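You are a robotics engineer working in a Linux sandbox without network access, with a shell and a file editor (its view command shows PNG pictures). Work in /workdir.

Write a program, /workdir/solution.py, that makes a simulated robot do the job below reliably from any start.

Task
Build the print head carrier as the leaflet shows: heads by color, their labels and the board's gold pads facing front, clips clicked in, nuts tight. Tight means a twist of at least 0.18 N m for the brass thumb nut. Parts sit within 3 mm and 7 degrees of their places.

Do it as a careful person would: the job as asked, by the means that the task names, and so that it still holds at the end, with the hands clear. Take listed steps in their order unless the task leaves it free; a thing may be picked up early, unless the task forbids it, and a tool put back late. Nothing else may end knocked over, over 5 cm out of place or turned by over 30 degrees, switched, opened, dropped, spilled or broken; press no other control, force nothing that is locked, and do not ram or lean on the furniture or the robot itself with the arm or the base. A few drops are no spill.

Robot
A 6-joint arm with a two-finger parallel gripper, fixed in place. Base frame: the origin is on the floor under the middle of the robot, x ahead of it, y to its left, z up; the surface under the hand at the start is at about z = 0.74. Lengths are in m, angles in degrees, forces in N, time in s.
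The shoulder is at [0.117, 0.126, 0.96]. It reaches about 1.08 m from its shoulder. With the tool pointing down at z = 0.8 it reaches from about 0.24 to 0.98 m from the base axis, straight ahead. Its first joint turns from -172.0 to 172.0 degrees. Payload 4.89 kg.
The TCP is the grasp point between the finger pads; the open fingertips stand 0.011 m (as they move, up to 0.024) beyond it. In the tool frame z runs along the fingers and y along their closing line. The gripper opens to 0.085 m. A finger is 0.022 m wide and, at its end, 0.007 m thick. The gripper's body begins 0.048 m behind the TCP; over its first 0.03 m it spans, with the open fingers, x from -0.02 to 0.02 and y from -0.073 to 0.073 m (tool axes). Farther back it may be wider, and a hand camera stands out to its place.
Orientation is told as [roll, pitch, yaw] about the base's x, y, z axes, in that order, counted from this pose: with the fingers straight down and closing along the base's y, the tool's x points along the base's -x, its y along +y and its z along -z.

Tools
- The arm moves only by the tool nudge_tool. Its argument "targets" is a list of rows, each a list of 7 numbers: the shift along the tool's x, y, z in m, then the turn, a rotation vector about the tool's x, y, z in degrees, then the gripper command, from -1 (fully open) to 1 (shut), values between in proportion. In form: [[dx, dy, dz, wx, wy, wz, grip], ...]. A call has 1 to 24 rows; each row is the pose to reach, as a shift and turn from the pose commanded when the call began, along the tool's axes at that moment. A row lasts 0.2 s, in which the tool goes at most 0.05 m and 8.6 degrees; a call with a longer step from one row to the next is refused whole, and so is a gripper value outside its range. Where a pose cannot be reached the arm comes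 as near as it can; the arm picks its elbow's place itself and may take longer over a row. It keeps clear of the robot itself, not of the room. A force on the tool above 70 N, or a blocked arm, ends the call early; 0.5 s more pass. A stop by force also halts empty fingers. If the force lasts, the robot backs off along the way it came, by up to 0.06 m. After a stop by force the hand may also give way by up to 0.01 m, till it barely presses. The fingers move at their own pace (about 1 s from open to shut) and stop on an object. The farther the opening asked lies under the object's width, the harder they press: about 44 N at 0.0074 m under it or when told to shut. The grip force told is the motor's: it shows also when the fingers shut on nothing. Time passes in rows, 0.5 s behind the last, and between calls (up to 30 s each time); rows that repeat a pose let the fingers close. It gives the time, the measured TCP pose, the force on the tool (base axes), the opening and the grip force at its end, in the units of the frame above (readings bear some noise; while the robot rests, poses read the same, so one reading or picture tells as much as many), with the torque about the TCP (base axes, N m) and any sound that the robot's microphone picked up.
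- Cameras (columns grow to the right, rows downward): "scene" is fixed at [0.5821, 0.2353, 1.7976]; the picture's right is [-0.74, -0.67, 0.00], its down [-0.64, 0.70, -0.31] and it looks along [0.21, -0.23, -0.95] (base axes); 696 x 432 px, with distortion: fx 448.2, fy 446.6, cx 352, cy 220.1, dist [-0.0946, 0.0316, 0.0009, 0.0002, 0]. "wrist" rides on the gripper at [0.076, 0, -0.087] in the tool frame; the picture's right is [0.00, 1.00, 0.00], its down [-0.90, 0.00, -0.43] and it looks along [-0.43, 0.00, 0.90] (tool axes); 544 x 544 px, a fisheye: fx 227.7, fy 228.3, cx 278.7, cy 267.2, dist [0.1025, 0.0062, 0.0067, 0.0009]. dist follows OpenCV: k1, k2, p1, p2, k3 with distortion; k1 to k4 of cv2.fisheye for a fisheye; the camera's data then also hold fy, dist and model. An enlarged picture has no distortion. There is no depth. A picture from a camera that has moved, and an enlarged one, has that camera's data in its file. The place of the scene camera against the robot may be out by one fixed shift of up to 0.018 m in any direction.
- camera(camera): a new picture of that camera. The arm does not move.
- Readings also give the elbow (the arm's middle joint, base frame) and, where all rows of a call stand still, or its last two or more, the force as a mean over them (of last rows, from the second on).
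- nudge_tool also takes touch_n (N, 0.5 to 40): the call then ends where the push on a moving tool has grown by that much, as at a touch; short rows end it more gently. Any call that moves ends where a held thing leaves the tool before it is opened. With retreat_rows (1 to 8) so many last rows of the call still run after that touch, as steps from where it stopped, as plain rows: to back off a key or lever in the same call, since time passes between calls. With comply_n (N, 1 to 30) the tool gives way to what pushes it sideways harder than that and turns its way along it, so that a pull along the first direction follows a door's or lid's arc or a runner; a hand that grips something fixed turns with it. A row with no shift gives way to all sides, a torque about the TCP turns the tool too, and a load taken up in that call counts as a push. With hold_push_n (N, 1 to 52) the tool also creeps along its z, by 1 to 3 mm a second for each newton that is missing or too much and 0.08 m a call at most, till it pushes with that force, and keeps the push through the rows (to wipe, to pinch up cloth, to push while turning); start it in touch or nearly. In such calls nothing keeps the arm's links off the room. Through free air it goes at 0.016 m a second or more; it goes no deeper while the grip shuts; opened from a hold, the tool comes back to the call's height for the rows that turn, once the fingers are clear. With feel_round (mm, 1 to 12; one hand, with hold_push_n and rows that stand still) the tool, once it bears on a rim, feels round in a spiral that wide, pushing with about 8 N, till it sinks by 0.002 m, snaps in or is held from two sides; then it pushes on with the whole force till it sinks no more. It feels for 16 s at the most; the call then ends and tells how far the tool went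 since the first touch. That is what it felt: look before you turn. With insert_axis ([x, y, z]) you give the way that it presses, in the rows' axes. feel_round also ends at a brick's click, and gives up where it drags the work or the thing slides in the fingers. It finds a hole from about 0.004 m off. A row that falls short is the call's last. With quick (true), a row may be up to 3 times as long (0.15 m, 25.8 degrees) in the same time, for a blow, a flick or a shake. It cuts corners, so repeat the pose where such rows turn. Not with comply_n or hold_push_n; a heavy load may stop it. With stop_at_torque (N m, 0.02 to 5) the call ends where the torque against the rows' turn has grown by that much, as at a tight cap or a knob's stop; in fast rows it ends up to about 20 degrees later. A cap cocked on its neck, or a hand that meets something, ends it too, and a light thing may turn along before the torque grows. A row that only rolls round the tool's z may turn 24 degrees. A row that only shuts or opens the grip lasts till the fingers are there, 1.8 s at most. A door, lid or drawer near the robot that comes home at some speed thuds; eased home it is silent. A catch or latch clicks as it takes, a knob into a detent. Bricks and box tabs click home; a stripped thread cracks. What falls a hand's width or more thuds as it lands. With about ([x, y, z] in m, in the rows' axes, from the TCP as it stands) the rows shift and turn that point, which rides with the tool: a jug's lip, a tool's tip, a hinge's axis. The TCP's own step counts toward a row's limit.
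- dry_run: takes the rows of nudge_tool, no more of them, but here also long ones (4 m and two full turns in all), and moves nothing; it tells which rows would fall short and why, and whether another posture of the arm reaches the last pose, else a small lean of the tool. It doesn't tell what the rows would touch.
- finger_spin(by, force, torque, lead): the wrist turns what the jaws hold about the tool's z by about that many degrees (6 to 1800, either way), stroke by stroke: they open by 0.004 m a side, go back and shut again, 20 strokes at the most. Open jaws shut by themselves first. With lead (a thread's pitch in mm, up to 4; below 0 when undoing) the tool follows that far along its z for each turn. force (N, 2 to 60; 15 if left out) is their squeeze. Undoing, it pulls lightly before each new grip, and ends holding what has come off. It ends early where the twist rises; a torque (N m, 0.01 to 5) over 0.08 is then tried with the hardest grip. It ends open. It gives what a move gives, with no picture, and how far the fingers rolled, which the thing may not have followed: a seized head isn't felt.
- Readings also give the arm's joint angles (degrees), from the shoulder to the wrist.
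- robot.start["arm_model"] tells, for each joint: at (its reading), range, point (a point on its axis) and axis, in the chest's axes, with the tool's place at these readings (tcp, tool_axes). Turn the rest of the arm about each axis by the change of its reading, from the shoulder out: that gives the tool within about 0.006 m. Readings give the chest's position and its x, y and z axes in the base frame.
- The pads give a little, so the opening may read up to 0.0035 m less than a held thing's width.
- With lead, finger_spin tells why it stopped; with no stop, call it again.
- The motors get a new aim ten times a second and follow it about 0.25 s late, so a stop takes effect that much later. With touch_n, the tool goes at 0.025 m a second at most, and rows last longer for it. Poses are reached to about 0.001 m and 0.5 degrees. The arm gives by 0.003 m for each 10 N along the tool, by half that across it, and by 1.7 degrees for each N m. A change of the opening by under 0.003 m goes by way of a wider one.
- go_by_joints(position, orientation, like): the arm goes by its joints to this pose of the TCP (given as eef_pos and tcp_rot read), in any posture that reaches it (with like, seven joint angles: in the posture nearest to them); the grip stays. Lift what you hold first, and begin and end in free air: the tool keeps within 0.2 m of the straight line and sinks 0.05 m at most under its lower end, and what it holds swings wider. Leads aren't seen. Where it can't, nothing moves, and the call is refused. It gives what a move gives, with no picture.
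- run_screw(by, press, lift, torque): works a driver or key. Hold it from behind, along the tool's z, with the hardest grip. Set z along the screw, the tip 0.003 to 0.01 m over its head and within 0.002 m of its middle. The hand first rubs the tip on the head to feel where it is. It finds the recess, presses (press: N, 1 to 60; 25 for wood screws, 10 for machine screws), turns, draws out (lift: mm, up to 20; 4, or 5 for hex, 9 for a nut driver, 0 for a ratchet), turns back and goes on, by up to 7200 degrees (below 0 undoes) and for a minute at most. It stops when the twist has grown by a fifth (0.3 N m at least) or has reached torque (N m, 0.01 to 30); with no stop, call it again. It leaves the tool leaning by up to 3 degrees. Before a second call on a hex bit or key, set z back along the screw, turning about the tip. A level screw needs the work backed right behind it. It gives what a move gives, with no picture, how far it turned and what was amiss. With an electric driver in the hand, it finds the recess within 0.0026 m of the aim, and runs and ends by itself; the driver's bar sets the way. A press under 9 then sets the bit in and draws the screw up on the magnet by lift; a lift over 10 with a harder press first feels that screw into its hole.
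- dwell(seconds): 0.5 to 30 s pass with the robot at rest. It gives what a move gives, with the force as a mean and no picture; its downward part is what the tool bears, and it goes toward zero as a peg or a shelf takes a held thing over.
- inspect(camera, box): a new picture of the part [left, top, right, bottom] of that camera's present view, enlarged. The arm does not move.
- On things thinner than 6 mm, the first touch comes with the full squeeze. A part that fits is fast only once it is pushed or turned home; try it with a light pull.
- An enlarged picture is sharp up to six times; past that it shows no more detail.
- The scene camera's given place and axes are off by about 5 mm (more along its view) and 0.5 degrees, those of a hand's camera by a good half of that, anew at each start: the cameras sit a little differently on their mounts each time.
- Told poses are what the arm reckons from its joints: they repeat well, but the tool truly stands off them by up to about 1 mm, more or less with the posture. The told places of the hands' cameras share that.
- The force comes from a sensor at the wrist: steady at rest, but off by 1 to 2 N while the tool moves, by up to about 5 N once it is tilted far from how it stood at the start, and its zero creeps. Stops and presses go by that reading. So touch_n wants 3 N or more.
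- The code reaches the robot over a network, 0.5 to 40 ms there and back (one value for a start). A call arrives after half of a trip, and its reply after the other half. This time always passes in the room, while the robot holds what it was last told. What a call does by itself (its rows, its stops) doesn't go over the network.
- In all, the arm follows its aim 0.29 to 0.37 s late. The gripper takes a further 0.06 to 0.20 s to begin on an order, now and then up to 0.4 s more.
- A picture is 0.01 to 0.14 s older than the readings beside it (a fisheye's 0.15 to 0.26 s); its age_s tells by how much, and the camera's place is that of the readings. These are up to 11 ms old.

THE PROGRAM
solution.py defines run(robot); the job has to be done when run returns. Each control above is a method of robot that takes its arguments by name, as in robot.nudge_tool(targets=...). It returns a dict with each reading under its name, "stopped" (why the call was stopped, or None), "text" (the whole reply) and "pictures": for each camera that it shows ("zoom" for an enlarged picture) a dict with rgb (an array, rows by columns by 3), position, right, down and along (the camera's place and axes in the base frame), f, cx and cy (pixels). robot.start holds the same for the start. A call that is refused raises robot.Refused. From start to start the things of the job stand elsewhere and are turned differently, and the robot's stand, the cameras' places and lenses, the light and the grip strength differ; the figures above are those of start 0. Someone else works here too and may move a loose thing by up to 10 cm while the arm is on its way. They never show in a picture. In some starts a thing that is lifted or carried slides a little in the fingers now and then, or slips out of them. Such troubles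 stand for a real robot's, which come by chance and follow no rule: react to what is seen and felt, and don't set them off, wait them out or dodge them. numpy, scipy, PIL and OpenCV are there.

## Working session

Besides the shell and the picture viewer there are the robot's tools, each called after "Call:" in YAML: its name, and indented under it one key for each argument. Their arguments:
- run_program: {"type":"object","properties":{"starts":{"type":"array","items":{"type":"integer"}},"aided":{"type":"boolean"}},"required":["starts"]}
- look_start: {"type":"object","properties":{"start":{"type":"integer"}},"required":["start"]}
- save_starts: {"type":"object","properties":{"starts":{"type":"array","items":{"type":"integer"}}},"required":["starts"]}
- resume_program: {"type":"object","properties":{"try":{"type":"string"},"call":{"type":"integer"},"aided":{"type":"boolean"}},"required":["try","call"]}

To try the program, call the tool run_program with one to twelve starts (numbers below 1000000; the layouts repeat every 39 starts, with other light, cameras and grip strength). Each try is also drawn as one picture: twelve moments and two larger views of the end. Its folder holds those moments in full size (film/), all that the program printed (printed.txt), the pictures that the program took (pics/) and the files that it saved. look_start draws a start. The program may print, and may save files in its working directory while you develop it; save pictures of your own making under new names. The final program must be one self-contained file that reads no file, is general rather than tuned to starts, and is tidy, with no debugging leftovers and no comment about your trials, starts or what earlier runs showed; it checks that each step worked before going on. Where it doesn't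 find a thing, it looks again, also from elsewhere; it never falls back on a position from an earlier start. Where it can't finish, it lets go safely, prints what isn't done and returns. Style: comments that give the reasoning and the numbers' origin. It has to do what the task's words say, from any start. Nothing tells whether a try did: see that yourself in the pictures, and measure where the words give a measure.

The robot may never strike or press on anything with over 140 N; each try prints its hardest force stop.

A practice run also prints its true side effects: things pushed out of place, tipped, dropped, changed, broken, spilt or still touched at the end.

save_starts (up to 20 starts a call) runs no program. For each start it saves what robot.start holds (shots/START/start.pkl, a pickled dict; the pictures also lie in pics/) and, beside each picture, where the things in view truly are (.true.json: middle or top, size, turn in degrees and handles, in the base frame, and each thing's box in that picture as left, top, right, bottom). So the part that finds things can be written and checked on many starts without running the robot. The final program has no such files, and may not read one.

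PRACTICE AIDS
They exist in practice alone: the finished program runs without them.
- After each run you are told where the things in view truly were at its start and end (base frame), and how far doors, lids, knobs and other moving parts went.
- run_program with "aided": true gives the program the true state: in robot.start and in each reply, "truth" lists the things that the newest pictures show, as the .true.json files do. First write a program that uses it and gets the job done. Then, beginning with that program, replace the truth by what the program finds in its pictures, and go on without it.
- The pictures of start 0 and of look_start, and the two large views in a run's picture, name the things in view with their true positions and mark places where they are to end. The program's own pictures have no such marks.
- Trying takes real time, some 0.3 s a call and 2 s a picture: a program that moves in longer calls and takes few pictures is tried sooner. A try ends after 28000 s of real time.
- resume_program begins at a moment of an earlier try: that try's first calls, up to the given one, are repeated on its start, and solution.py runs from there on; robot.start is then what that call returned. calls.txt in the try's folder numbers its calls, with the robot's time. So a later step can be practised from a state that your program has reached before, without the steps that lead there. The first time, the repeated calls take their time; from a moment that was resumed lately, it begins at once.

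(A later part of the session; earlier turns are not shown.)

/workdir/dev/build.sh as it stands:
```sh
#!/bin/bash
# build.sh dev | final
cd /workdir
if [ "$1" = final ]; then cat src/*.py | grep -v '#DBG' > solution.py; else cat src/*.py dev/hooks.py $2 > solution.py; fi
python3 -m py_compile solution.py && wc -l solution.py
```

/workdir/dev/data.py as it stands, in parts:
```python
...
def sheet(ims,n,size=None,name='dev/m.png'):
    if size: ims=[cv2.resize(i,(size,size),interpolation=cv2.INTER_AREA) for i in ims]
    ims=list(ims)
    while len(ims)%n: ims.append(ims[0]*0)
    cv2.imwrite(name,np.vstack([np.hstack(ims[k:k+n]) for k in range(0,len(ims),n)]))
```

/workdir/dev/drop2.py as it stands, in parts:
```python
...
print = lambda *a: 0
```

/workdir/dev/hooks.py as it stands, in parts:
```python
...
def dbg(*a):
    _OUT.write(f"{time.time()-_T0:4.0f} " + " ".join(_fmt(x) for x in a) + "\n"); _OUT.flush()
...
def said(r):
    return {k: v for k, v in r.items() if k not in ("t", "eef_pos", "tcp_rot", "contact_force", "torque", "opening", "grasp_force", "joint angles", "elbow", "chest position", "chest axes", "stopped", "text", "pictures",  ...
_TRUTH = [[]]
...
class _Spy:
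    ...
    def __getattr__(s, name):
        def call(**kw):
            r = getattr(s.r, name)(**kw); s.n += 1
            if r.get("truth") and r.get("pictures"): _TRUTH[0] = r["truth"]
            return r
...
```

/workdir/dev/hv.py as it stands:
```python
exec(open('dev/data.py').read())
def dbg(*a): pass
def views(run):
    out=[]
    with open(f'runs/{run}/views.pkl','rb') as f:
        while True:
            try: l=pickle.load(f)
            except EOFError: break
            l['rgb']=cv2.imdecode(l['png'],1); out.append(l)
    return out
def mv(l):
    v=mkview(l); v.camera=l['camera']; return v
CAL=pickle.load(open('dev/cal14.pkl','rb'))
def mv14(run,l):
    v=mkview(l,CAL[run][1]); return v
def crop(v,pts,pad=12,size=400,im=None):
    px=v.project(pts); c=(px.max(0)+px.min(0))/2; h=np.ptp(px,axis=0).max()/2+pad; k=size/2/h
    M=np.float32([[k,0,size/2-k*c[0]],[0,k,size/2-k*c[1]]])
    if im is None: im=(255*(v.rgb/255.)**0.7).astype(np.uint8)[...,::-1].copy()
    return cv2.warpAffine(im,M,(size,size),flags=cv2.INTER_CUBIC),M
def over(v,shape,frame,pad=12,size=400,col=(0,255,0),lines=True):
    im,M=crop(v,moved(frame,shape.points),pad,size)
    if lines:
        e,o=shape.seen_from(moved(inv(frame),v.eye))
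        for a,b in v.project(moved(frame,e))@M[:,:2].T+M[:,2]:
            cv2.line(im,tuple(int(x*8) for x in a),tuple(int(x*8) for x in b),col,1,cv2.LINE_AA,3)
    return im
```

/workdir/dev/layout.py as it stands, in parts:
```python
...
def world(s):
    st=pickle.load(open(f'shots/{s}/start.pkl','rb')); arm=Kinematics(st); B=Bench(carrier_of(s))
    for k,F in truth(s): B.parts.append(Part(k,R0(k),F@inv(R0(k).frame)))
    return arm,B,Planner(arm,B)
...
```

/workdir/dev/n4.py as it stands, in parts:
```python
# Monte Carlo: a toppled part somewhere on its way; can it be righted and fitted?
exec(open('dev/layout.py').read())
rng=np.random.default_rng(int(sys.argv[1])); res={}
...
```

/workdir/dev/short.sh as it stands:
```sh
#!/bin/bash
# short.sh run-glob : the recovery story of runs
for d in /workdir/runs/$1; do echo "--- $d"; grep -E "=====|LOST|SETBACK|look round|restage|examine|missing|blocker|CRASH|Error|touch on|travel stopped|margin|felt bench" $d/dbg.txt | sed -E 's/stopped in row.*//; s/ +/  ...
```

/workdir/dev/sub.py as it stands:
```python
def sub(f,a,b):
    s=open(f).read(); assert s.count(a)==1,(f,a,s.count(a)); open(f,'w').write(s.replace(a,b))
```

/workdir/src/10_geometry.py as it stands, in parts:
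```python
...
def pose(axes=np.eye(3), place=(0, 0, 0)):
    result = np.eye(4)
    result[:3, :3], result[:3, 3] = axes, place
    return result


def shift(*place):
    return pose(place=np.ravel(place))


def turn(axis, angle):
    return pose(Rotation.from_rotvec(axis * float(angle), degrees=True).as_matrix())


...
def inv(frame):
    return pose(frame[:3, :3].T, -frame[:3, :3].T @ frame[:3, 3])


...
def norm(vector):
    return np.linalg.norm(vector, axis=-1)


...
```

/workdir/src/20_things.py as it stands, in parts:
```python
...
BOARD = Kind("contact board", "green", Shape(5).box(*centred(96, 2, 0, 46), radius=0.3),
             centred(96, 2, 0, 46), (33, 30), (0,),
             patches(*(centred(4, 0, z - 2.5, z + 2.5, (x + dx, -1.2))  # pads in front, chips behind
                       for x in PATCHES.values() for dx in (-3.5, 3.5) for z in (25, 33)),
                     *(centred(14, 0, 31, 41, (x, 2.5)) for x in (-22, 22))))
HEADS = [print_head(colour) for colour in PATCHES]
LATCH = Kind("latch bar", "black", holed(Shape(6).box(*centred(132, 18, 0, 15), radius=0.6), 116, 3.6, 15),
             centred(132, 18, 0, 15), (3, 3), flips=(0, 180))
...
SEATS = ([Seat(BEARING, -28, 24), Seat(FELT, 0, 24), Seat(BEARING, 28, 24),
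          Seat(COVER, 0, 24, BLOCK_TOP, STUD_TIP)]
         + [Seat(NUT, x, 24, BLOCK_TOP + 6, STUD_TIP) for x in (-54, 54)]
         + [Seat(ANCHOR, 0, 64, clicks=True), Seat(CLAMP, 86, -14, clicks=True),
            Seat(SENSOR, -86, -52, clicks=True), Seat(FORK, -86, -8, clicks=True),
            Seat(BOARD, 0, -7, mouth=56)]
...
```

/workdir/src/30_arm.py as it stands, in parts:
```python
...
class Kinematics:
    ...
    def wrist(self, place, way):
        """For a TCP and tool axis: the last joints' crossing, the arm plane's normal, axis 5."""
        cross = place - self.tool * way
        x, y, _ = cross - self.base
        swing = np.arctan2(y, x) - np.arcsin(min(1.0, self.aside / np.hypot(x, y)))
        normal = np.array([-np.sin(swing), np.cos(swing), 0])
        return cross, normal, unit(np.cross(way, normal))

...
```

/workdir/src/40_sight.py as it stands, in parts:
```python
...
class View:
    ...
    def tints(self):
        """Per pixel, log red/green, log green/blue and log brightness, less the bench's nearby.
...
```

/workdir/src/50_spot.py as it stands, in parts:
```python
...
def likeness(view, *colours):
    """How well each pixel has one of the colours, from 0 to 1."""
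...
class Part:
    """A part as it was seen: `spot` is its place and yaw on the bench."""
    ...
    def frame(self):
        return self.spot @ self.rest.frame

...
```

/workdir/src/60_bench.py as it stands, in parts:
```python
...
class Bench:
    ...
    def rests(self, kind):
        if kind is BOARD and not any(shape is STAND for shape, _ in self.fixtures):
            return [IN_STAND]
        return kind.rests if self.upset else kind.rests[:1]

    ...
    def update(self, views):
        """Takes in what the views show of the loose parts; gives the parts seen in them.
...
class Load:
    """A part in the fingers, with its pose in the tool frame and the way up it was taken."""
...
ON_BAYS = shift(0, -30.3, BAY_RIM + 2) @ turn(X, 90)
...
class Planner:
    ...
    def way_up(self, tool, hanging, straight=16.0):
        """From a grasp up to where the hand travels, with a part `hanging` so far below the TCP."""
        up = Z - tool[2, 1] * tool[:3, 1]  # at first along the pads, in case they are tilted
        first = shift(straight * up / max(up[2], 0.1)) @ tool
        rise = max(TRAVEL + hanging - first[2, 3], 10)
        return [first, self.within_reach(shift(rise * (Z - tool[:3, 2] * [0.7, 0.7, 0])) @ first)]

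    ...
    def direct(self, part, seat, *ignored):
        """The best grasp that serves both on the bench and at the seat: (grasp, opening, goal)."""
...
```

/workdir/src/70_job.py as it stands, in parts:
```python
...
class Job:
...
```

```bash
cd /workdir; python3 - <<'E'
import pickle
c=pickle.load(open('dev/carriers.pkl','rb')); print({k:(int(v[0,3]),int(v[1,3])) for k,v in c.items()})
E
cat >> dev/drop2.py <<'E'
_survey0 = Job.survey
def _survey(self, *a):
    globals().update(CONFIG(*self.bench.carrier[:2, 3])); _survey0(self, *a)
Job.survey = _survey
E
```

```text
{0: (859, -35), 1: (809, 115), 2: (809, 65), 3: (809, 15), 4: (809, 115), 5: (709, 15), 6: (859, 115), 7: (709, 165), 8: (809, 165), 9: (859, 65), 10: (809, 115), 11: (759, 115), 12: (809, 65), 13: (859, 115), 14: (809, 115), 15: (859, 65), 16: (859, 115), 17: (759, 165), 18: (809, 115), 19: (709, 65)}
```

```bash
cd /workdir; (cat dev/drop2.py; echo "CONFIG = lambda x, y: dict(DROP=lambda seat: 'seat', ONLY=[3,6,7,8,9,10,12,15], TUMBLE=False) if x > 760 else dict(DROP=lambda seat: None if seat.kind is COVER else 'free', ONLY=[0,1,3,4,10,15], TUMBLE=True)") > dev/x.py; dev/build.sh dev dev/x.py
```

```text
2029 solution.py
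```

Call:
run_program:
  starts: [57,58]
  aided: true

```text
start 57: the program ran to its end; ended at 3421 s after 680 calls; force stops 0; side effects: none; picture: runs/029_start57/film.png
truly, at the start (base frame, m): rod bearing middle [0.86, 0.342, 0.75], turned -138.0 degrees; rod bearing middle [0.788, 0.406, 0.75], turned 25.0 degrees; oil felt middle [0.756, 0.307, 0.75], turned -30.0 degrees; bearing cover middle [0.648, 0.463, 0.749], turned -19.0 degrees; contact board middle [0.955, 0.246, 0.769], turned -113.0 degrees; brass thumb nut middle [0.856, 0.407, 0.748], turned 67.0 degrees; brass thumb nut middle [0.78, 0.477, 0.748], turned 154.0 degrees; encoder fork middle [0.986, 0.059, 0.753], turned -22.0 degrees; line sensor middle [0.97, 0.172, 0.754], turned -86.0 degrees; cable clamp middle [0.58, -0.247, 0.752], turned -86.0 degrees; belt anchor middle [0.849, -0.262, 0.751], turned 38.0 degrees; black print head middle [0.851, -0.077, 0.772], turned -136.0 degrees; cyan print head middle [0.815, -0.144, 0.772], turned 59.0 degrees; magenta print head middle [0.726, -0.087, 0.772], turned 83.0 degrees; yellow print head middle [0.708, -0.183, 0.772], turned -111.0 degrees; latch bar middle [0.583, 0.111, 0.747], turned 14.0 degrees
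truly, at the end (base frame, m): rod bearing middle [0.86, 0.342, 0.75], turned -138.0 degrees; rod bearing middle [0.788, 0.406, 0.75], turned 25.0 degrees; oil felt middle [0.756, 0.307, 0.75], turned -30.0 degrees; bearing cover middle [0.916, 0.188, 0.751], turned 120.0 degrees; contact board middle [0.955, 0.246, 0.769], turned -113.0 degrees; brass thumb nut middle [0.856, 0.407, 0.748], turned 67.0 degrees; brass thumb nut middle [0.78, 0.477, 0.748], turned 154.0 degrees; encoder fork middle [0.986, 0.059, 0.753], turned -22.0 degrees; line sensor middle [0.97, 0.172, 0.754], turned -86.0 degrees; cable clamp middle [0.58, -0.247, 0.752], turned -86.0 degrees; belt anchor middle [0.849, -0.262, 0.751], turned 38.0 degrees; black print head middle [0.851, -0.077, 0.772], turned -136.0 degrees; cyan print head middle [0.815, -0.144, 0.772], turned 59.0 degrees; magenta print head middle [0.726, -0.087, 0.772], turned 83.0 degrees; yellow print head middle [0.708, -0.183, 0.772], turned -111.0 degrees; latch bar middle [0.583, 0.111, 0.747], turned 14.0 degrees

start 58: the program ran to its end; ended at 3019 s after 988 calls; force stops 1, the hardest at 70 N; side effects: none; picture: runs/029_start58/film.png
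truly, at the start (base frame, m): rod bearing middle [0.85, 0.177, 0.75], turned -49.0 degrees; rod bearing middle [0.492, 0.187, 0.75], turned 83.0 degrees; oil felt middle [0.588, 0.129, 0.75], turned 24.0 degrees; bearing cover middle [0.659, 0.211, 0.749], turned 6.0 degrees; contact board middle [0.725, 0.321, 0.769], turned -72.0 degrees; brass thumb nut middle [0.632, 0.305, 0.748], turned -45.0 degrees; brass thumb nut middle [0.8, 0.334, 0.748], turned -53.0 degrees; encoder fork middle [0.748, -0.104, 0.753], turned 175.0 degrees; line sensor middle [0.768, -0.204, 0.754], turned 1.0 degrees; cable clamp middle [0.87, 0.127, 0.752], turned -38.0 degrees; belt anchor middle [0.802, -0.153, 0.751], turned 32.0 degrees; black print head middle [0.581, -0.063, 0.772], turned -112.0 degrees; cyan print head middle [0.673, -0.107, 0.772], turned -180.0 degrees; magenta print head middle [0.57, -0.224, 0.772], turned -166.0 degrees; yellow print head middle [0.691, -0.156, 0.772], turned -92.0 degrees; latch bar middle [0.715, -0.289, 0.747], turned 57.0 degrees
truly, at the end (base frame, m): rod bearing middle [0.85, 0.177, 0.75], turned -49.0 degrees; bearing cover middle [0.734, 0.064, 0.793], turned -90.0 degrees; contact board middle [0.656, 0.064, 0.799], turned 90.0 degrees; brass thumb nut middle [0.733, 0.119, 0.798], turned -160.0 degrees; brass thumb nut middle [0.8, 0.334, 0.748], turned -53.0 degrees; encoder fork middle [0.748, -0.104, 0.753], turned 175.0 degrees; line sensor middle [0.768, -0.204, 0.754], turned 1.0 degrees; cable clamp middle [0.87, 0.127, 0.752], turned -38.0 degrees; belt anchor middle [0.802, -0.153, 0.751], turned 32.0 degrees; black print head middle [0.581, -0.063, 0.772], turned -112.0 degrees; cyan print head middle [0.673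, -0.107, 0.772], turned -180.0 degrees; magenta print head middle [0.57, -0.224, 0.772], turned -166.0 degrees; yellow print head middle [0.691, -0.156, 0.772], turned -92.0 degrees; latch bar middle [0.715, -0.289, 0.747], turned 57.0 degrees; slotted block middle [0.725, 0.321, 0.749], turned -72.0 degrees
```

```bash
cd /workdir; dev/short.sh '029*'
```

```text
--- /workdir/runs/029_start57
 96 ===== bearing cover 46.10
 116 examine bearing cover [[0.86 0 [ -0.26 0.75 0. 179.95 0. ]]]
 156 LOST bearing cover [845.04 115.14 890.43] 
 159 SETBACK the bearing cover slipped out of the fingers
 253 look round bearing cover 0.28 True 0 0.98 [ -68.07 13.06 13.53 -122.54 117. ]
 389 survey missing []
 506 look round bearing cover 0.56 True 1 0.91 [116.58 -61.88 16. 148.4 117. ]
 611 look round bearing cover 0.00 False 0 1.00 [-916. -188. -751. -120. 117.]
 724 look round bearing cover 0.00 False 0 1.00 [-916. -188. -751. -120. 117.]
 840 survey missing []
 958 look round bearing cover 0.00 False 0 1.00 [-916. -188. -751. -120. 117.]
1086 look round bearing cover 0.21 True 0 0.67 [-60.49 -6.39 54.65 40.8 117. ]
1194 survey missing []
1277 look round bearing cover 0.00 False 0 1.00 [-916. -188. -751. -120. 117.]
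1371 look round bearing cover 0.00 False 0 1.00 [-916. -188. -751. -120. 117.]
1394 examine bearing cover []
1419 examine bearing cover []
1518 look round bearing cover 0.00 False 0 1.00 [-916. -188. -751. -120. 117.]
1633 survey missing []
1745 look round bearing cover 0.00 False 0 1.00 [-916. -188. -751. -120. 117.]
1845 look round bearing cover 0.21 True 2 0.57 [ 66.24 -117.85 49.41 25.64 117. ]
1965 survey missing []
2079 look round bearing cover 0.00 False 0 1.00 [-916. -188. -751. -120. 117.]
2189 look round bearing cover 0.00 False 0 1.00 [-916. -188. -751. -120. 117.]
2314 survey missing []
2424 look round bearing cover 0.00 False 0 1.00 [-916. -188. -751. -120. 117.]
2534 look round bearing cover 0.21 True 0 0.96 [ -32.95 -1.37 20.36 -147.4 117. ]
2557 examine bearing cover []
2578 examine bearing cover []
2657 look round bearing cover 0.00 False 0 1.00 [-916. -188. -751. -120. 117.]
2761 survey missing []
2840 look round bearing cover 0.00 False 0 1.00 [-916. -188. -751. -120. 117.]
2913 look round bearing cover 0.15 True 0 0.99 [ -67.05 6.84 15.45 -120.45 117. ]
2993 survey missing []
3079 look round bearing cover 0.00 False 0 1.00 [-916. -188. -751. -120. 117.]
3193 look round bearing cover 0.00 False 0 1.00 [-916. -188. -751. -120. 117.]
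3309 survey missing []
3393 look round bearing cover 0.00 False 0 1.00 [-916. -188. -751. -120. 117.]
3458 look round bearing cover 0.21 True 2 0.98 [ -98.93 -1.66 39.44 -128. 117. ]
3471 examine bearing cover []
3496 examine bearing cover []
3585 look round bearing cover 0.00 False 0 1.00 [-916. -188. -751. -120. 117.]
3703 survey missing []
3795 look round bearing cover 0.00 False 0 1.00 [-916. -188. -751. -120. 117.]
3887 look round bearing cover 0.20 True 0 0.99 [ -57.22 19.2 6.2 -128. 117. ]
3993 survey missing []
4080 look round bearing cover 0.39 True 1 0.99 [115.93 63.54 27.34 -31.84 117. ]
4143 look round bearing cover 0.00 False 0 1.00 [-916. -188. -751. -120. 117.]
4217 look round bearing cover 0.18 True 2 0.53 [ 69.25 -124.98 42.4 25.82 117. ]
4328 survey missing []
4420 look round bearing cover 0.38 True 0 0.72 [112.7 -84.14 24.14 148.49 117. ]
4508 look round bearing cover 0.00 False 0 1.00 [-916. -188. -751. -120. 117.]
4585 look round bearing cover 0.21 True 0 1.00 [ -44.29 15.44 4.97 -133.94 117. ]
4599 examine bearing cover []
4619 examine bearing cover []
4683 look round bearing cover 0.00 False 0 1.00 [-916. -188. -751. -120. 117.]
4768 survey missing []
4839 look round bearing cover 0.00 False 0 1.00 [-916. -188. -751. -120. 117.]
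4912 look round bearing cover 0.22 True 0 0.66 [ 56.58 -120.06 61.81 -110.39 117. ]
4993 survey missing []
5064 look round bearing cover 0.00 False 0 1.00 [-916. -188. -751. -120. 117.]
5134 look round bearing cover 0.00 False 0 1.00 [-916. -188. -751. -120. 117.]
5236 survey missing []
5321 look round bearing cover 0.00 False 0 1.00 [-916. -188. -751. -120. 117.]
5405 look round bearing cover 0.18 True 0 0.99 [-41.59 5.56 12.94 31.69 117. ]
5424 examine bearing cover []
5445 examine bearing cover []
5528 look round bearing cover 0.00 False 0 1.00 [-916. -188. -751. -120. 117.]
5528 look round bearing cover 0.00 False 0 1.00 [-916. -188. -751. -120. 117.]
--- /workdir/runs/029_start58
 98 ===== rod bearing 42.80
 118 examine rod bearing [[0.91 0 [0.1 0.45 0. 0.49 0. ]]]
 152 LOST rod bearing [478.97 181.76 892.58] thud
 156 SETBACK the rod bearing slipped out of the fingers
 181 examine rod bearing [[0.72 1 [ 0.25 -0.35 0. 89.95 90. ]]]
 183 restage 1.14 34.00 [494.41 230.05 749. ] 1 1 [ 0. -0. -1.]
 240 examine rod bearing [[0.72 1 [ 0.26 0.55 0. -175.46 90. ]]]
 256 examine rod bearing [[0.61 1 [ 0.2 0.71 0. -85.79 90. ]]]
 257 restage 9.86 34.00 [494.41 220.05 740. ] 1 0 [-0.57 -0. -0.82]
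 319 examine rod bearing [[0.81 0 [0.18 0.31 0. 0.67 0. ]]]
 383 ===== oil felt 242.40
 392 examine oil felt [[0.87 0 [ 0.71 -0.22 0. -1.38 0. ]]]
 437 LOST oil felt [497.68 179. 893.16] thud
 438 SETBACK the oil felt slipped out of the fingers
 516 examine oil felt [[0.81 1 [ 1.95 0.51 0. 179.95 90. ]]]
 517 restage 11.35 34.00 [494.4 185.05 740. ] 1 0 [-0.57 0. -0.82]
 583 examine oil felt [[0.83 0 [ 0.85 -0.11 0. -179.53 0. ]]]
 758 ===== brass thumb nut 481.70
 764 examine brass thumb nut [[0.90 0 [ 1.18 0.06 0. 179.63 0. ]]]
 806 LOST brass thumb nut [595.09 319.24 888.58] 
 810 SETBACK the brass thumb nut slipped out of the fingers
 891 look round brass thumb nut 0.87 True 2 0.77 [ -1.13 -3.25 3.13 104.2 41. ]
 894 restage 5.57 39.60 [564.45 360.03 756. ] 2 2 [-0.49 0.1 -0.87]
 952 examine brass thumb nut [[0.73 0 [ 0.75 0.12 0. -1.99 0. ]]]
1233 margin 240.00 None
1237 ===== contact board 830.40
1247 examine contact board [[0.71 0 [ 0.42 0.14 0. 179.63 0. ]]]
1275 LOST contact board [594.58 328.04 925.09] thud
1276 SETBACK the contact board slipped out of the fingers
1294 examine contact board [[0.83 1 [ 0.76 0.16 0. 179.82 90. ]]]
1295 restage 9.09 60.00 [679.07 65. 799.8 ] 1 1 [ 0. 0. -1.]
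1304 felt bench [-0.09 0.57 -3.31] [-0.8 -0.6 1. ]
1334 travel stopped None [478.88 65.43 923.19]
1335 SETBACK the arm was stopped on its way
1343 examine contact board []
1370 examine contact board []
1448 look round contact board 0.83 True 1 1.00 [ 0.96 -0.12 0.33 -0.14 90. ]
1449 restage 9.09 60.00 [471.37 80.06 741. ] 1 1 [ 0. 0.01 -1. ]
1469 felt bench [ 0.6 0.37 -4.25] [-1.6 0.2 2.4]
1505 examine contact board [[0.81 1 [ -0.02 -0.67 0. 179.86 90. ]]]
1505 restage 9.09 60.00 [679.07 65. 799.8 ] 1 1 [ 0. 0. -1.]
1521 felt bench [ 0.19 0.22 -3.33] [-0.8 -1. 1.3]
1548 travel stopped None [477.68 65.94 923.57]
1549 SETBACK the arm was stopped on its way
1557 examine contact board []
1581 examine contact board []
1657 look round contact board 0.88 True 1 1.00 [-0.07 0.29 0.48 -0.07 90. ]
1657 restage 9.09 60.00 [471.37 80.06 741. ] 1 1 [-0. 0.02 -1. ]
1681 felt bench [-0.32 0.33 -4.7 ] [-1.2 0.1 3.4]
1727 examine contact board [[0.81 1 [ 0.48 -0.16 0. 179.93 90. ]]]
1727 restage 9.09 60.00 [679.07 65. 799.8 ] 1 1 [ 0. 0. -1.]
1743 felt bench [-0.4 0.2 -3.32] [-0.8 -0.8 2.2]
1770 travel stopped None [477.48 66.65 924.58]
1771 SETBACK the arm was stopped on its way
1778 examine contact board []
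1802 examine contact board []
1876 look round contact board 0.86 True 1 1.00 [ 0.53 0.14 0.39 0.23 90. ]
1876 restage 9.09 60.00 [471.37 80.06 741. ] 1 1 [-0. 0.02 -1. ]
1895 felt bench [-0.53 0.12 -4.72] [-0.8 0. 3.7]
1935 examine contact board [[0.81 1 [ 0.12 -0.17 0. 179.84 90. ]]]
1935 restage 9.09 60.00 [679.07 65. 799.8 ] 1 1 [ 0. 0. -1.]
1953 felt bench [-0.24 -0.58 -3.24] [-1.1 -1. 0.4]
1985 travel stopped None [478.87 64.95 923.26]
1987 SETBACK the arm was stopped on its way
1996 examine contact board []
2025 examine contact board []
2107 look round contact board 0.84 True 1 1.00 [ 0.47 -0.13 0.54 -0.25 90. ]
2107 restage 9.09 60.00 [471.37 80.06 741. ] 1 1 [-0. 0.02 -1. ]
2130 felt bench [-0.52 -0.06 -4.58] [-0.6 0.2 1.5]
2171 examine contact board [[0.81 1 [ 0.3 -0.44 0. 179.87 90. ]]]
2171 restage 9.09 60.00 [679.07 65. 799.8 ] 1 1 [ 0. 0. -1.]
2189 felt bench [-0.52 -0.11 -3.45] [-0.8 0.6 2.1]
2224 travel stopped None [479.28 65.75 923.25]
2225 SETBACK the arm was stopped on its way
2233 examine contact board []
2263 examine contact board []
2354 look round contact board 0.81 True 1 1.00 [ 0.88 0.05 0.44 0.09 90. ]
2354 restage 9.09 60.00 [471.37 80.06 741. ] 1 1 [-0. 0.02 -1. ]
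2377 felt bench [-0.56 -0.37 -4.87] [-0.6 -0.5 3.7]
2419 examine contact board [[0.81 1 [ 0.44 -0.04 0. 179.81 90. ]]]
2419 restage 9.09 60.00 [679.07 65. 799.8 ] 1 1 [ 0. 0. -1.]
2437 felt bench [ 0.15 0.19 -3.34] [-1.9 0.8 2.8]
2470 travel stopped None [478.88 65.94 922.66]
2471 SETBACK the arm was stopped on its way
2481 examine contact board []
2505 examine contact board []
2593 look round contact board 0.82 True 1 1.00 [ 0.77 0.63 0.33 0.06 90. ]
2594 restage 9.09 60.00 [471.37 80.06 741. ] 1 1 [-0. 0.02 -1. ]
2609 felt bench [-0.21 -0.13 -4.46] [-0.5 0.6 1.3]
2632 examine contact board [[0.81 1 [ 0.03 -0.48 0. -179.76 90. ]]]
2633 restage 9.09 60.00 [679.07 65. 799.8 ] 1 1 [ 0. 0. -1.]
2641 felt bench [ 0.36 -0.17 -3.54] [ 0.2 -0.1 2.1]
2660 travel stopped None [477.49 66.45 924.67]
2661 SETBACK the arm was stopped on its way
2667 examine contact board []
2686 examine contact board []
2747 look round contact board 0.80 True 1 1.00 [ 0.15 -0.17 0.43 -0.05 90. ]
2747 restage 9.09 60.00 [471.37 80.06 741. ] 1 1 [-0. 0.02 -1. ]
2759 felt bench [-0.21 -0.14 -4.87] [-0.7 -0.1 3.5]
2786 examine contact board [[0.81 1 [ 0.61 0.01 0. 179.67 90. ]]]
2787 restage 9.09 60.00 [679.07 65. 799.8 ] 1 1 [ 0. 0. -1.]
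2797 felt bench [ 0.39 0.14 -3.44] [-0.8 -0.6 1.7]
2818 travel stopped None [477.4 67.35 923.06]
2819 SETBACK the arm was stopped on its way
2825 examine contact board []
2843 examine contact board []
2905 look round contact board 0.81 True 1 1.00 [ 0.19 -0.12 0.36 0.08 90. ]
2905 restage 9.09 60.00 [471.37 80.06 741. ] 1 1 [-0. 0.02 -1. ]
2916 felt bench [ 0.01 -0.19 -4.5 ] [-1.3 -0.5 4. ]
2940 examine contact board [[0.81 1 [ 0.3 -0.3 0. -0.12 90. ]]]
2940 restage 9.09 60.00 [679.07 65. 799.8 ] 1 1 [ 0. 0. -1.]
2950 felt bench [-0.31 0.25 -3.45] [-1.1 0.4 0.8]
2970 travel stopped None [478.6 65.25 923.35]
2971 SETBACK the arm was stopped on its way
2976 examine contact board []
2993 examine contact board []
3051 look round contact board 0.83 True 1 1.00 [ 0.15 0.4 0.57 -0.18 90. ]
3051 restage 9.09 60.00 [471.37 80.06 741. ] 1 1 [-0. 0.02 -1. ]
3064 felt bench [-0.03 0.49 -4.82] [-1.8 0.7 3.5]
3090 examine contact board [[0.81 1 [ 0.75 -0.45 0. 179.83 90. ]]]
3091 restage 9.09 60.00 [679.07 65. 799.8 ] 1 1 [ 0. 0. -1.]
3103 felt bench [ 0.15 0.31 -3.35] [-1. 0.6 0.6]
3125 travel stopped None [479.3 65.75 923.75]
3126 SETBACK the arm was stopped on its way
3134 examine contact board []
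3163 examine contact board []
3245 look round contact board 0.84 True 1 1.00 [ 0.52 0.43 0.5 -0.11 90. ]
3245 restage 9.09 60.00 [471.37 80.06 741. ] 1 1 [-0. 0.02 -1. ]
3259 felt bench [ 0.29 0.72 -4.74] [-1.1 0.5 2.7]
3285 examine contact board [[0.81 1 [ 0.51 -0.32 0. -179.91 90. ]]]
3286 restage 9.09 60.00 [679.07 65. 799.8 ] 1 1 [ 0. 0. -1.]
3298 felt bench [-0.31 -0.33 -3.35] [-1.3 0.7 1.4]
3318 travel stopped None [478.6 66.45 923.45]
3319 SETBACK the arm was stopped on its way
3326 examine contact board []
3349 examine contact board []
3405 look round contact board 0.78 True 1 1.00 [ 0.37 -0.3 0.16 -0.16 90. ]
3405 restage 9.09 60.00 [471.37 80.06 741. ] 1 1 [-0.01 0.01 -1. ]
3416 felt bench [ 0.13 0.21 -4.01] [-0.4 0.9 1.6]
3440 examine contact board [[0.81 1 [ 0.21 -0.1 0. -179.7 90. ]]]
3440 restage 9.09 60.00 [679.07 65. 799.8 ] 1 1 [ 0. 0. -1.]
3449 felt bench [-0.21 0.45 -3.25] [-0.3 0.7 0.9]
3468 travel stopped None [478.8 65.95 923.25]
3468 SETBACK the arm was stopped on its way
3474 examine contact board []
3491 examine contact board []
3552 look round contact board 0.85 True 1 1.00 [ 0.46 0.58 0.27 -0.11 90. ]
3552 restage 9.09 60.00 [471.37 80.06 741. ] 1 1 [-0. 0.02 -1. ]
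3565 felt bench [-0.08 0.19 -4.32] [-0.9 1.1 1.2]
3595 examine contact board [[0.81 1 [ 0.65 -0.3 0. 179.95 90. ]]]
3595 restage 9.09 60.00 [679.07 65. 799.8 ] 1 1 [ 0. 0. -1.]
3608 felt bench [-0.35 0.25 -3.45] [-0.7 -0.2 0.5]
3630 travel stopped None [479.6 64.85 923.85]
3631 SETBACK the arm was stopped on its way
3638 examine contact board []
3661 examine contact board []
3729 look round contact board 0.84 True 1 1.00 [ 0.48 0.37 0.28 -0.16 90. ]
3729 restage 9.09 60.00 [471.37 80.06 741. ] 1 1 [-0. 0.01 -1. ]
3743 felt bench [ 0.55 0.33 -4.03] [-0.5 0.8 1.2]
3770 examine contact board [[0.81 1 [ 0.95 -0.45 0. 0.16 90. ]]]
3770 restage 9.09 60.00 [679.07 65. 799.8 ] 1 1 [ 0. 0. -1.]
3781 felt bench [-0.35 0.2 -3.45] [0. 0. 0.]
3801 travel stopped None [479.4 65.75 924.05]
3802 SETBACK the arm was stopped on its way
3802 SETBACK the arm was stopped on its way
```

```bash
cd /workdir
python3 - <<'E'
exec(open('dev/sub.py').read())
sub('dev/hooks.py','''            r = getattr(s.r, name)(**kw); s.n += 1
''','''            if time.time() - _T0 > LIMIT: raise RuntimeError("dev time limit")
            r = getattr(s.r, name)(**kw); s.n += 1
            if r.get("stopped") and "70" in r["text"] and "as much as was asked" not in r["stopped"]: dbg("STOP", s.n, r["stopped"], r.get("eef_pos"), r.get("contact_force"))
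            if "out of reach" in r.get("text", "") and name == "nudge_tool": dbg("REACH", s.n, r["text"][:300], r["joint angles"])
''')
open('dev/hooks.py','a').write('LIMIT = 1500\n')
s=open('dev/short.sh').read().replace("tail -1 $d","tail -n1 $d").replace("END{if(n>3)printf \"%s\",b}';","END{if(n>3)printf \"%s\",b}' | head -${2:-60};").replace("=====|LOST","=====|STOP|REACH|LOST")
open('dev/short.sh','w').write(s)
import pickle
st=pickle.load(open('shots/19/start.pkl','rb')); print(st['arm_model']['range'], st['arm_model']['at'])
E
grep -v -E "nudge_tool$|inspect$|finger_spin$" runs/029_start58/calls.txt | head; grep -n -E "70 N|above 70|force on the tool (rose|went|exceed)|F \[.*[0-9]{2}\.[0-9]" runs/029_start58/dbg.txt | cut -c1-200 | head -8; awk '$1>=806 && $1<=960' runs/029_start58/dbg.txt | grep -v -E "pic|bias" | cut -c1-170
```

```text
[[-170.0, 170.0], [-95.0, 112.0], [0.0, 0.0], [2.0, 164.0], [-66.0, 273.0], [-170.0, 170.0], [-175.0, 175.0]] [-2.72, 0.99, 0.0, 92.9, 93.91, 89.97, -2.71]
49: 378 down 0 0 off [-0.04 0.28 -0.26] F [-2.1 0. 7. ] [-0.03 -0.04 0.01] 20.00 None 
86: 643 down 0 0 off [-0.2 0.29 -0. ] F [-0.8 -0.4 1.3] [0.08 -0.07 0.02] 20.00 stopped in row 16: the force on the tool changed by as much as was asked; the commanded pose now lies on the row's line,
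103: 750 down 0 0 off [ 0.06 -0.24 0.53] F [-0.3 -0.6 1. ] [0.07 -0.03 0.03] 16.00 stopped in row 19: the force on the tool changed by as much as was asked; the commanded pose now lies on the row's li
136:1004 down 0 0 off [ 0.33 -0.05 7.05] F [-0.7 -0.7 1.4] [0.05 -0.10 0.02] 25.60 stopped in row 6: the force on the tool changed by as much as was asked; the commanded pose now lies on the row's lin
139:1148 spun 1680.00 the force on the tool passed its limit at 70 N (the readings are from after the stop); the commanded pose is now the measured one [732.19 118.65 825.39]
 806 LOST brass thumb nut [595.09 319.24 888.58] 
 810 SETBACK the brass thumb nut slipped out of the fingers
 891 fallen [561.09 377.24 746. ] 0.87 [560.87 373.75 754.13] -0.77
 891 look round brass thumb nut 0.87 True 2 0.77 [ -1.13 -3.25 3.13 104.2 41. ]
 894 restage 5.57 39.60 [564.45 360.03 756. ] 2 2 [-0.49 0.1 -0.87]
 922 gripped 25.60 26.00 22.40 [-0.38 -0.06 -0.5 -0.37 0.2 -0.12] [-0.5 0.4 1.4]
 943 set down [ 1.18 0.41 -4.9 0.1 -0. -0.02] [-0.4 0.4 0.8] stopped in row 6: the force on the tool changed by as much as was asked; the commanded pose now lies on the r
 952 examine brass thumb nut [[0.73 0 [ 0.75 0.12 0. -1.99 0. ]]]
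 952 oriented [[0 0.50 0.60] [2 0.47 -0.28]]
 952 direct 1.82 39.60
```

```bash
cd /workdir; cat > dev/n8.py <<'E'
exec(open('dev/layout.py').read())
for s in (19,17,18):
    arm,B,P=world(s); B.parts=[p for p in B.parts if p.kind in HEADS+[LATCH]]; B.fitted=SEATS[:10]
    for ri in (1,2):
        rest=BOARD.rests[ri]; f=B.carrier@ON_BAYS@turn(Z,0 if rest.frame[2,1]>0 else 180)
        laid=Part(BOARD,rest,f@inv(rest.frame)); B.parts.append(laid); d=P.direct(laid,SEATS[10]); B.parts.remove(laid)
        tool=laid.frame@d[0].taking; load=Load(BOARD,rest,inv(d[0].holding),2); way=P.way_up(tool,load.hanging)
        def span(t):
            c,n,f5=arm.wrist(t[:3,3],t[:3,2]); return round(norm(c-arm.link*f5-arm.aside*n-arm.base)),(c-arm.base).round()
        print(s,ri,[(t[:3,3].round(),span(t)) for t in [tool]+way],tool[:3,2])
print(arm.tool,arm.link,arm.aside,arm.upper,arm.fore,arm.base)
t=shift(478.9,65.4,923.2)@pose(tool[:3,:3]); print(span(t))
E
python3 dev/n8.py
```

```text
19 1 [(array([628.,  69., 823.]), (327, array([352., 111., -36.]))), (array([594.,  69., 839.]), (288, array([317., 111., -20.]))), (array([460.,  66., 927.]), (126, array([184., 108.,  68.])))] [ 0.89 -0.17 -0.42]
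19 2 [(array([628.,  69., 823.]), (327, array([352., 111., -36.]))), (array([594.,  69., 839.]), (288, array([317., 111., -20.]))), (array([460.,  66., 927.]), (126, array([184., 108.,  68.])))] [ 0.89 -0.17 -0.42]
17 1 [(array([679., 165., 823.]), (390, array([400., 165., -35.]))), (array([645., 165., 839.]), (353, array([366., 165., -19.]))), (array([595., 165., 917.]), (289, array([316., 165.,  60.])))] [ 0.91  0.   -0.42]
17 2 [(array([679., 165., 823.]), (390, array([400., 165., -35.]))), (array([645., 165., 839.]), (353, array([366., 165., -19.]))), (array([595., 165., 917.]), (289, array([316., 165.,  60.])))] [ 0.91  0.   -0.42]
18 1 [(array([729., 115., 823.]), (421, array([450., 115., -35.]))), (array([695., 115., 839.]), (383, array([416., 115., -19.]))), (array([645., 115., 917.]), (318, array([366., 115.,  60.])))] [ 0.91  0.   -0.42]
18 2 [(array([729., 115., 823.]), (421, array([450., 115., -35.]))), (array([695., 115., 839.]), (383, array([416., 115., -19.]))), (array([645., 115., 917.]), (318, array([366., 115.,  60.])))] [ 0.91  0.   -0.42]
242.08161999999996 99.95957000000004 133.99647000000002 424.9652136980073 391.9414438498378 [ 60.    0.  959.8]
(119, array([199.,  65.,  66.]))
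```

```bash
cd /workdir; awk '$1>=960 && $1<=1237' runs/029_start58/dbg.txt | grep -v -E "pic|bias" | cut -c1-230; grep -h "limit at 70" runs/0[12]*/dbg.txt | cut -c1-100; grep -h -c "spun" runs/021*/dbg.txt | tr '\n' ' '; grep -h "margin" runs/02*/dbg.txt | cut -c6-40 | sort | uniq -c | sort -rn | head -30 | tr '\n' ';'; awk '$1>=150 && $1<=625' runs/029_start57/dbg.txt | grep -E "pic|fallen" | cut -c1-100 | tr '\n' ';'
```

```text
 964 gripped 25.60 25.60 22.50 [-0.04 -0.25 0.29 -0. 0.1 0.18] [-0.6 -0.4 1.5]
 965 in hand A [-0.26 0.09 -0.1 0.01 -0.05 0. ] 1.00
 984 in hand B [ 0.03 -0.03 0.03 0.01 -0.02 0. ] 1.00
 998 seat [ 0.22 0.18 -0.07] 0.13 told-aim [ 0.55 0.41 -0.22 -0.08 -0.04 0. ]
1004 down 0 0 off [ 0.33 -0.05 7.05] F [-0.7 -0.7 1.4] [0.05 -0.10 0.02] 25.60 stopped in row 6: the force on the tool changed by as much as was asked; the commanded pose now lies on the row's line, as far along as the tool got 
1007 on stud 7.20
1086 spun 960.00 None [733.59 119.25 825.19]
1148 spun 1680.00 the force on the tool passed its limit at 70 N (the readings are from after the stop); the commanded pose is now the measured one [732.19 118.65 825.39]
1205 spun 2162.00 the twist at the wrist rose to the torque asked for [732.49 118.25 825.59]
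1233 margin 240.00 None
1237 ===== brass thumb nut 830.40
1237 ===== belt anchor 830.40
1237 ===== cable clamp 830.40
1237 ===== line sensor 830.40
1237 ===== encoder fork 830.40
1237 ===== contact board 830.40
1148 spun 1680.00 the force on the tool passed its limit at 70 N (the readings are from after the st
6 6 6 6 6 6 0 0 6 6      12 margin 0.00 the twist at the wrist ;      4 margin 1.00 the twist at the wrist ;      1 margin 27.00 the twist at the wrist;      1 margin 240.00 None; 163  pic 17 round; 185  pic 18 round; 208  pic 19 round; 230  pic 20 round; 243 fallen [843.04 197.14 766. ] 0.28 [847.93 201.06 764.53] 0.98; 248 fallen [995.04 157.14 806. ] 0.00 [1039.5 124.96 755.36] -0.27; 253 fallen [919.04 185.14 746. ] 0.00 [853.48 221.99 726.33] 0.95; 418  pic 30 round; 440  pic 31 round; 457  pic 32 round; 481  pic 33 round; 496 fallen [1042.13 288.23 770. ] 0.00 [1038.98 236.34 749.79] 0.57; 501 fallen [1046.13 152.23 814. ] 0.56 [1032.58 126.12 767. ] 0.42; 506 fallen [1038.13 88.23 770. ] 0.00 [1034.93 114.82 755.91] 0.73; 526  pic 34 round; 541  pic 35 round; 568  pic 36 round; 594  pic 37 round; 607 fallen [1122.58 16.12 810. ] 0.00 [1076.05 89.24 778.03] 0.77; 609 fallen [1138.58 232.12 806. ] 0.00 [1084.74 152.25 771.19] 0.71; 611 fallen [1074.58 168.12 834. ] 0.00 [1078.26 139.21 779.33] 0.74;
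```

View /workdir/runs/029_start57/film.png

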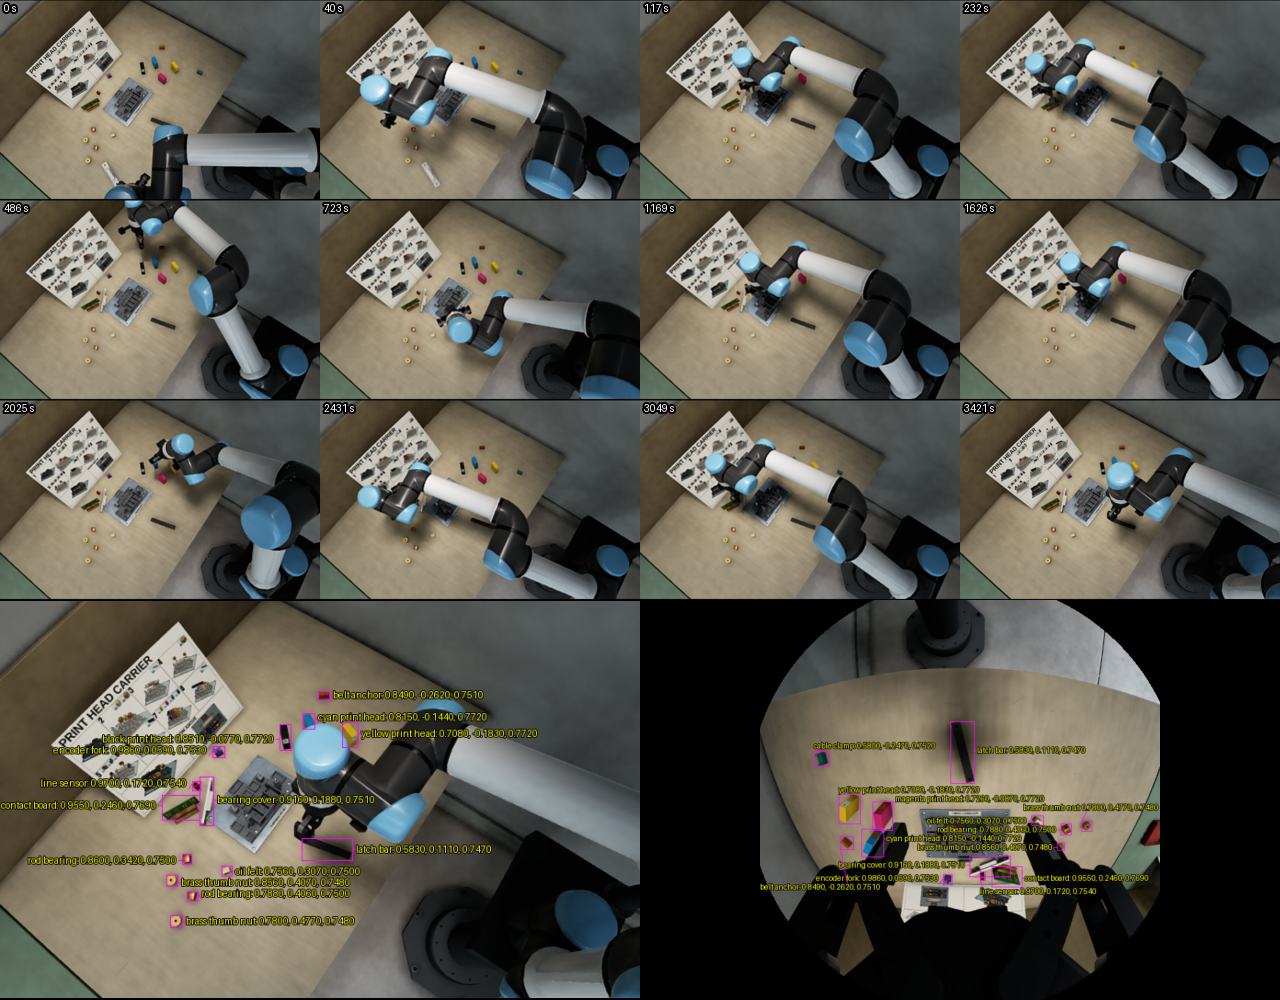

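```bash
cd /workdir; cat > dev/n9.py <<'E'
exec(open('dev/hv.py').read())
L=views('029_start57'); ims=[];ms=[]
for k in (17,18,19,20):
    v=mv(L[k]); ims.append(cv2.resize((255*(v.rgb/255.)**0.7).astype(np.uint8)[...,::-1],(380,380))); c=likeness(v,'white')
    ms.append(cv2.resize(np.uint8(255*np.dstack([c,c,c*np.clip(2*(v.tints[...,2]+0.1)+.5,0,1)])),(380,380)))
sheet(ims+ms,4)
E
python3 dev/n9.py
```

```text
(no output)
```

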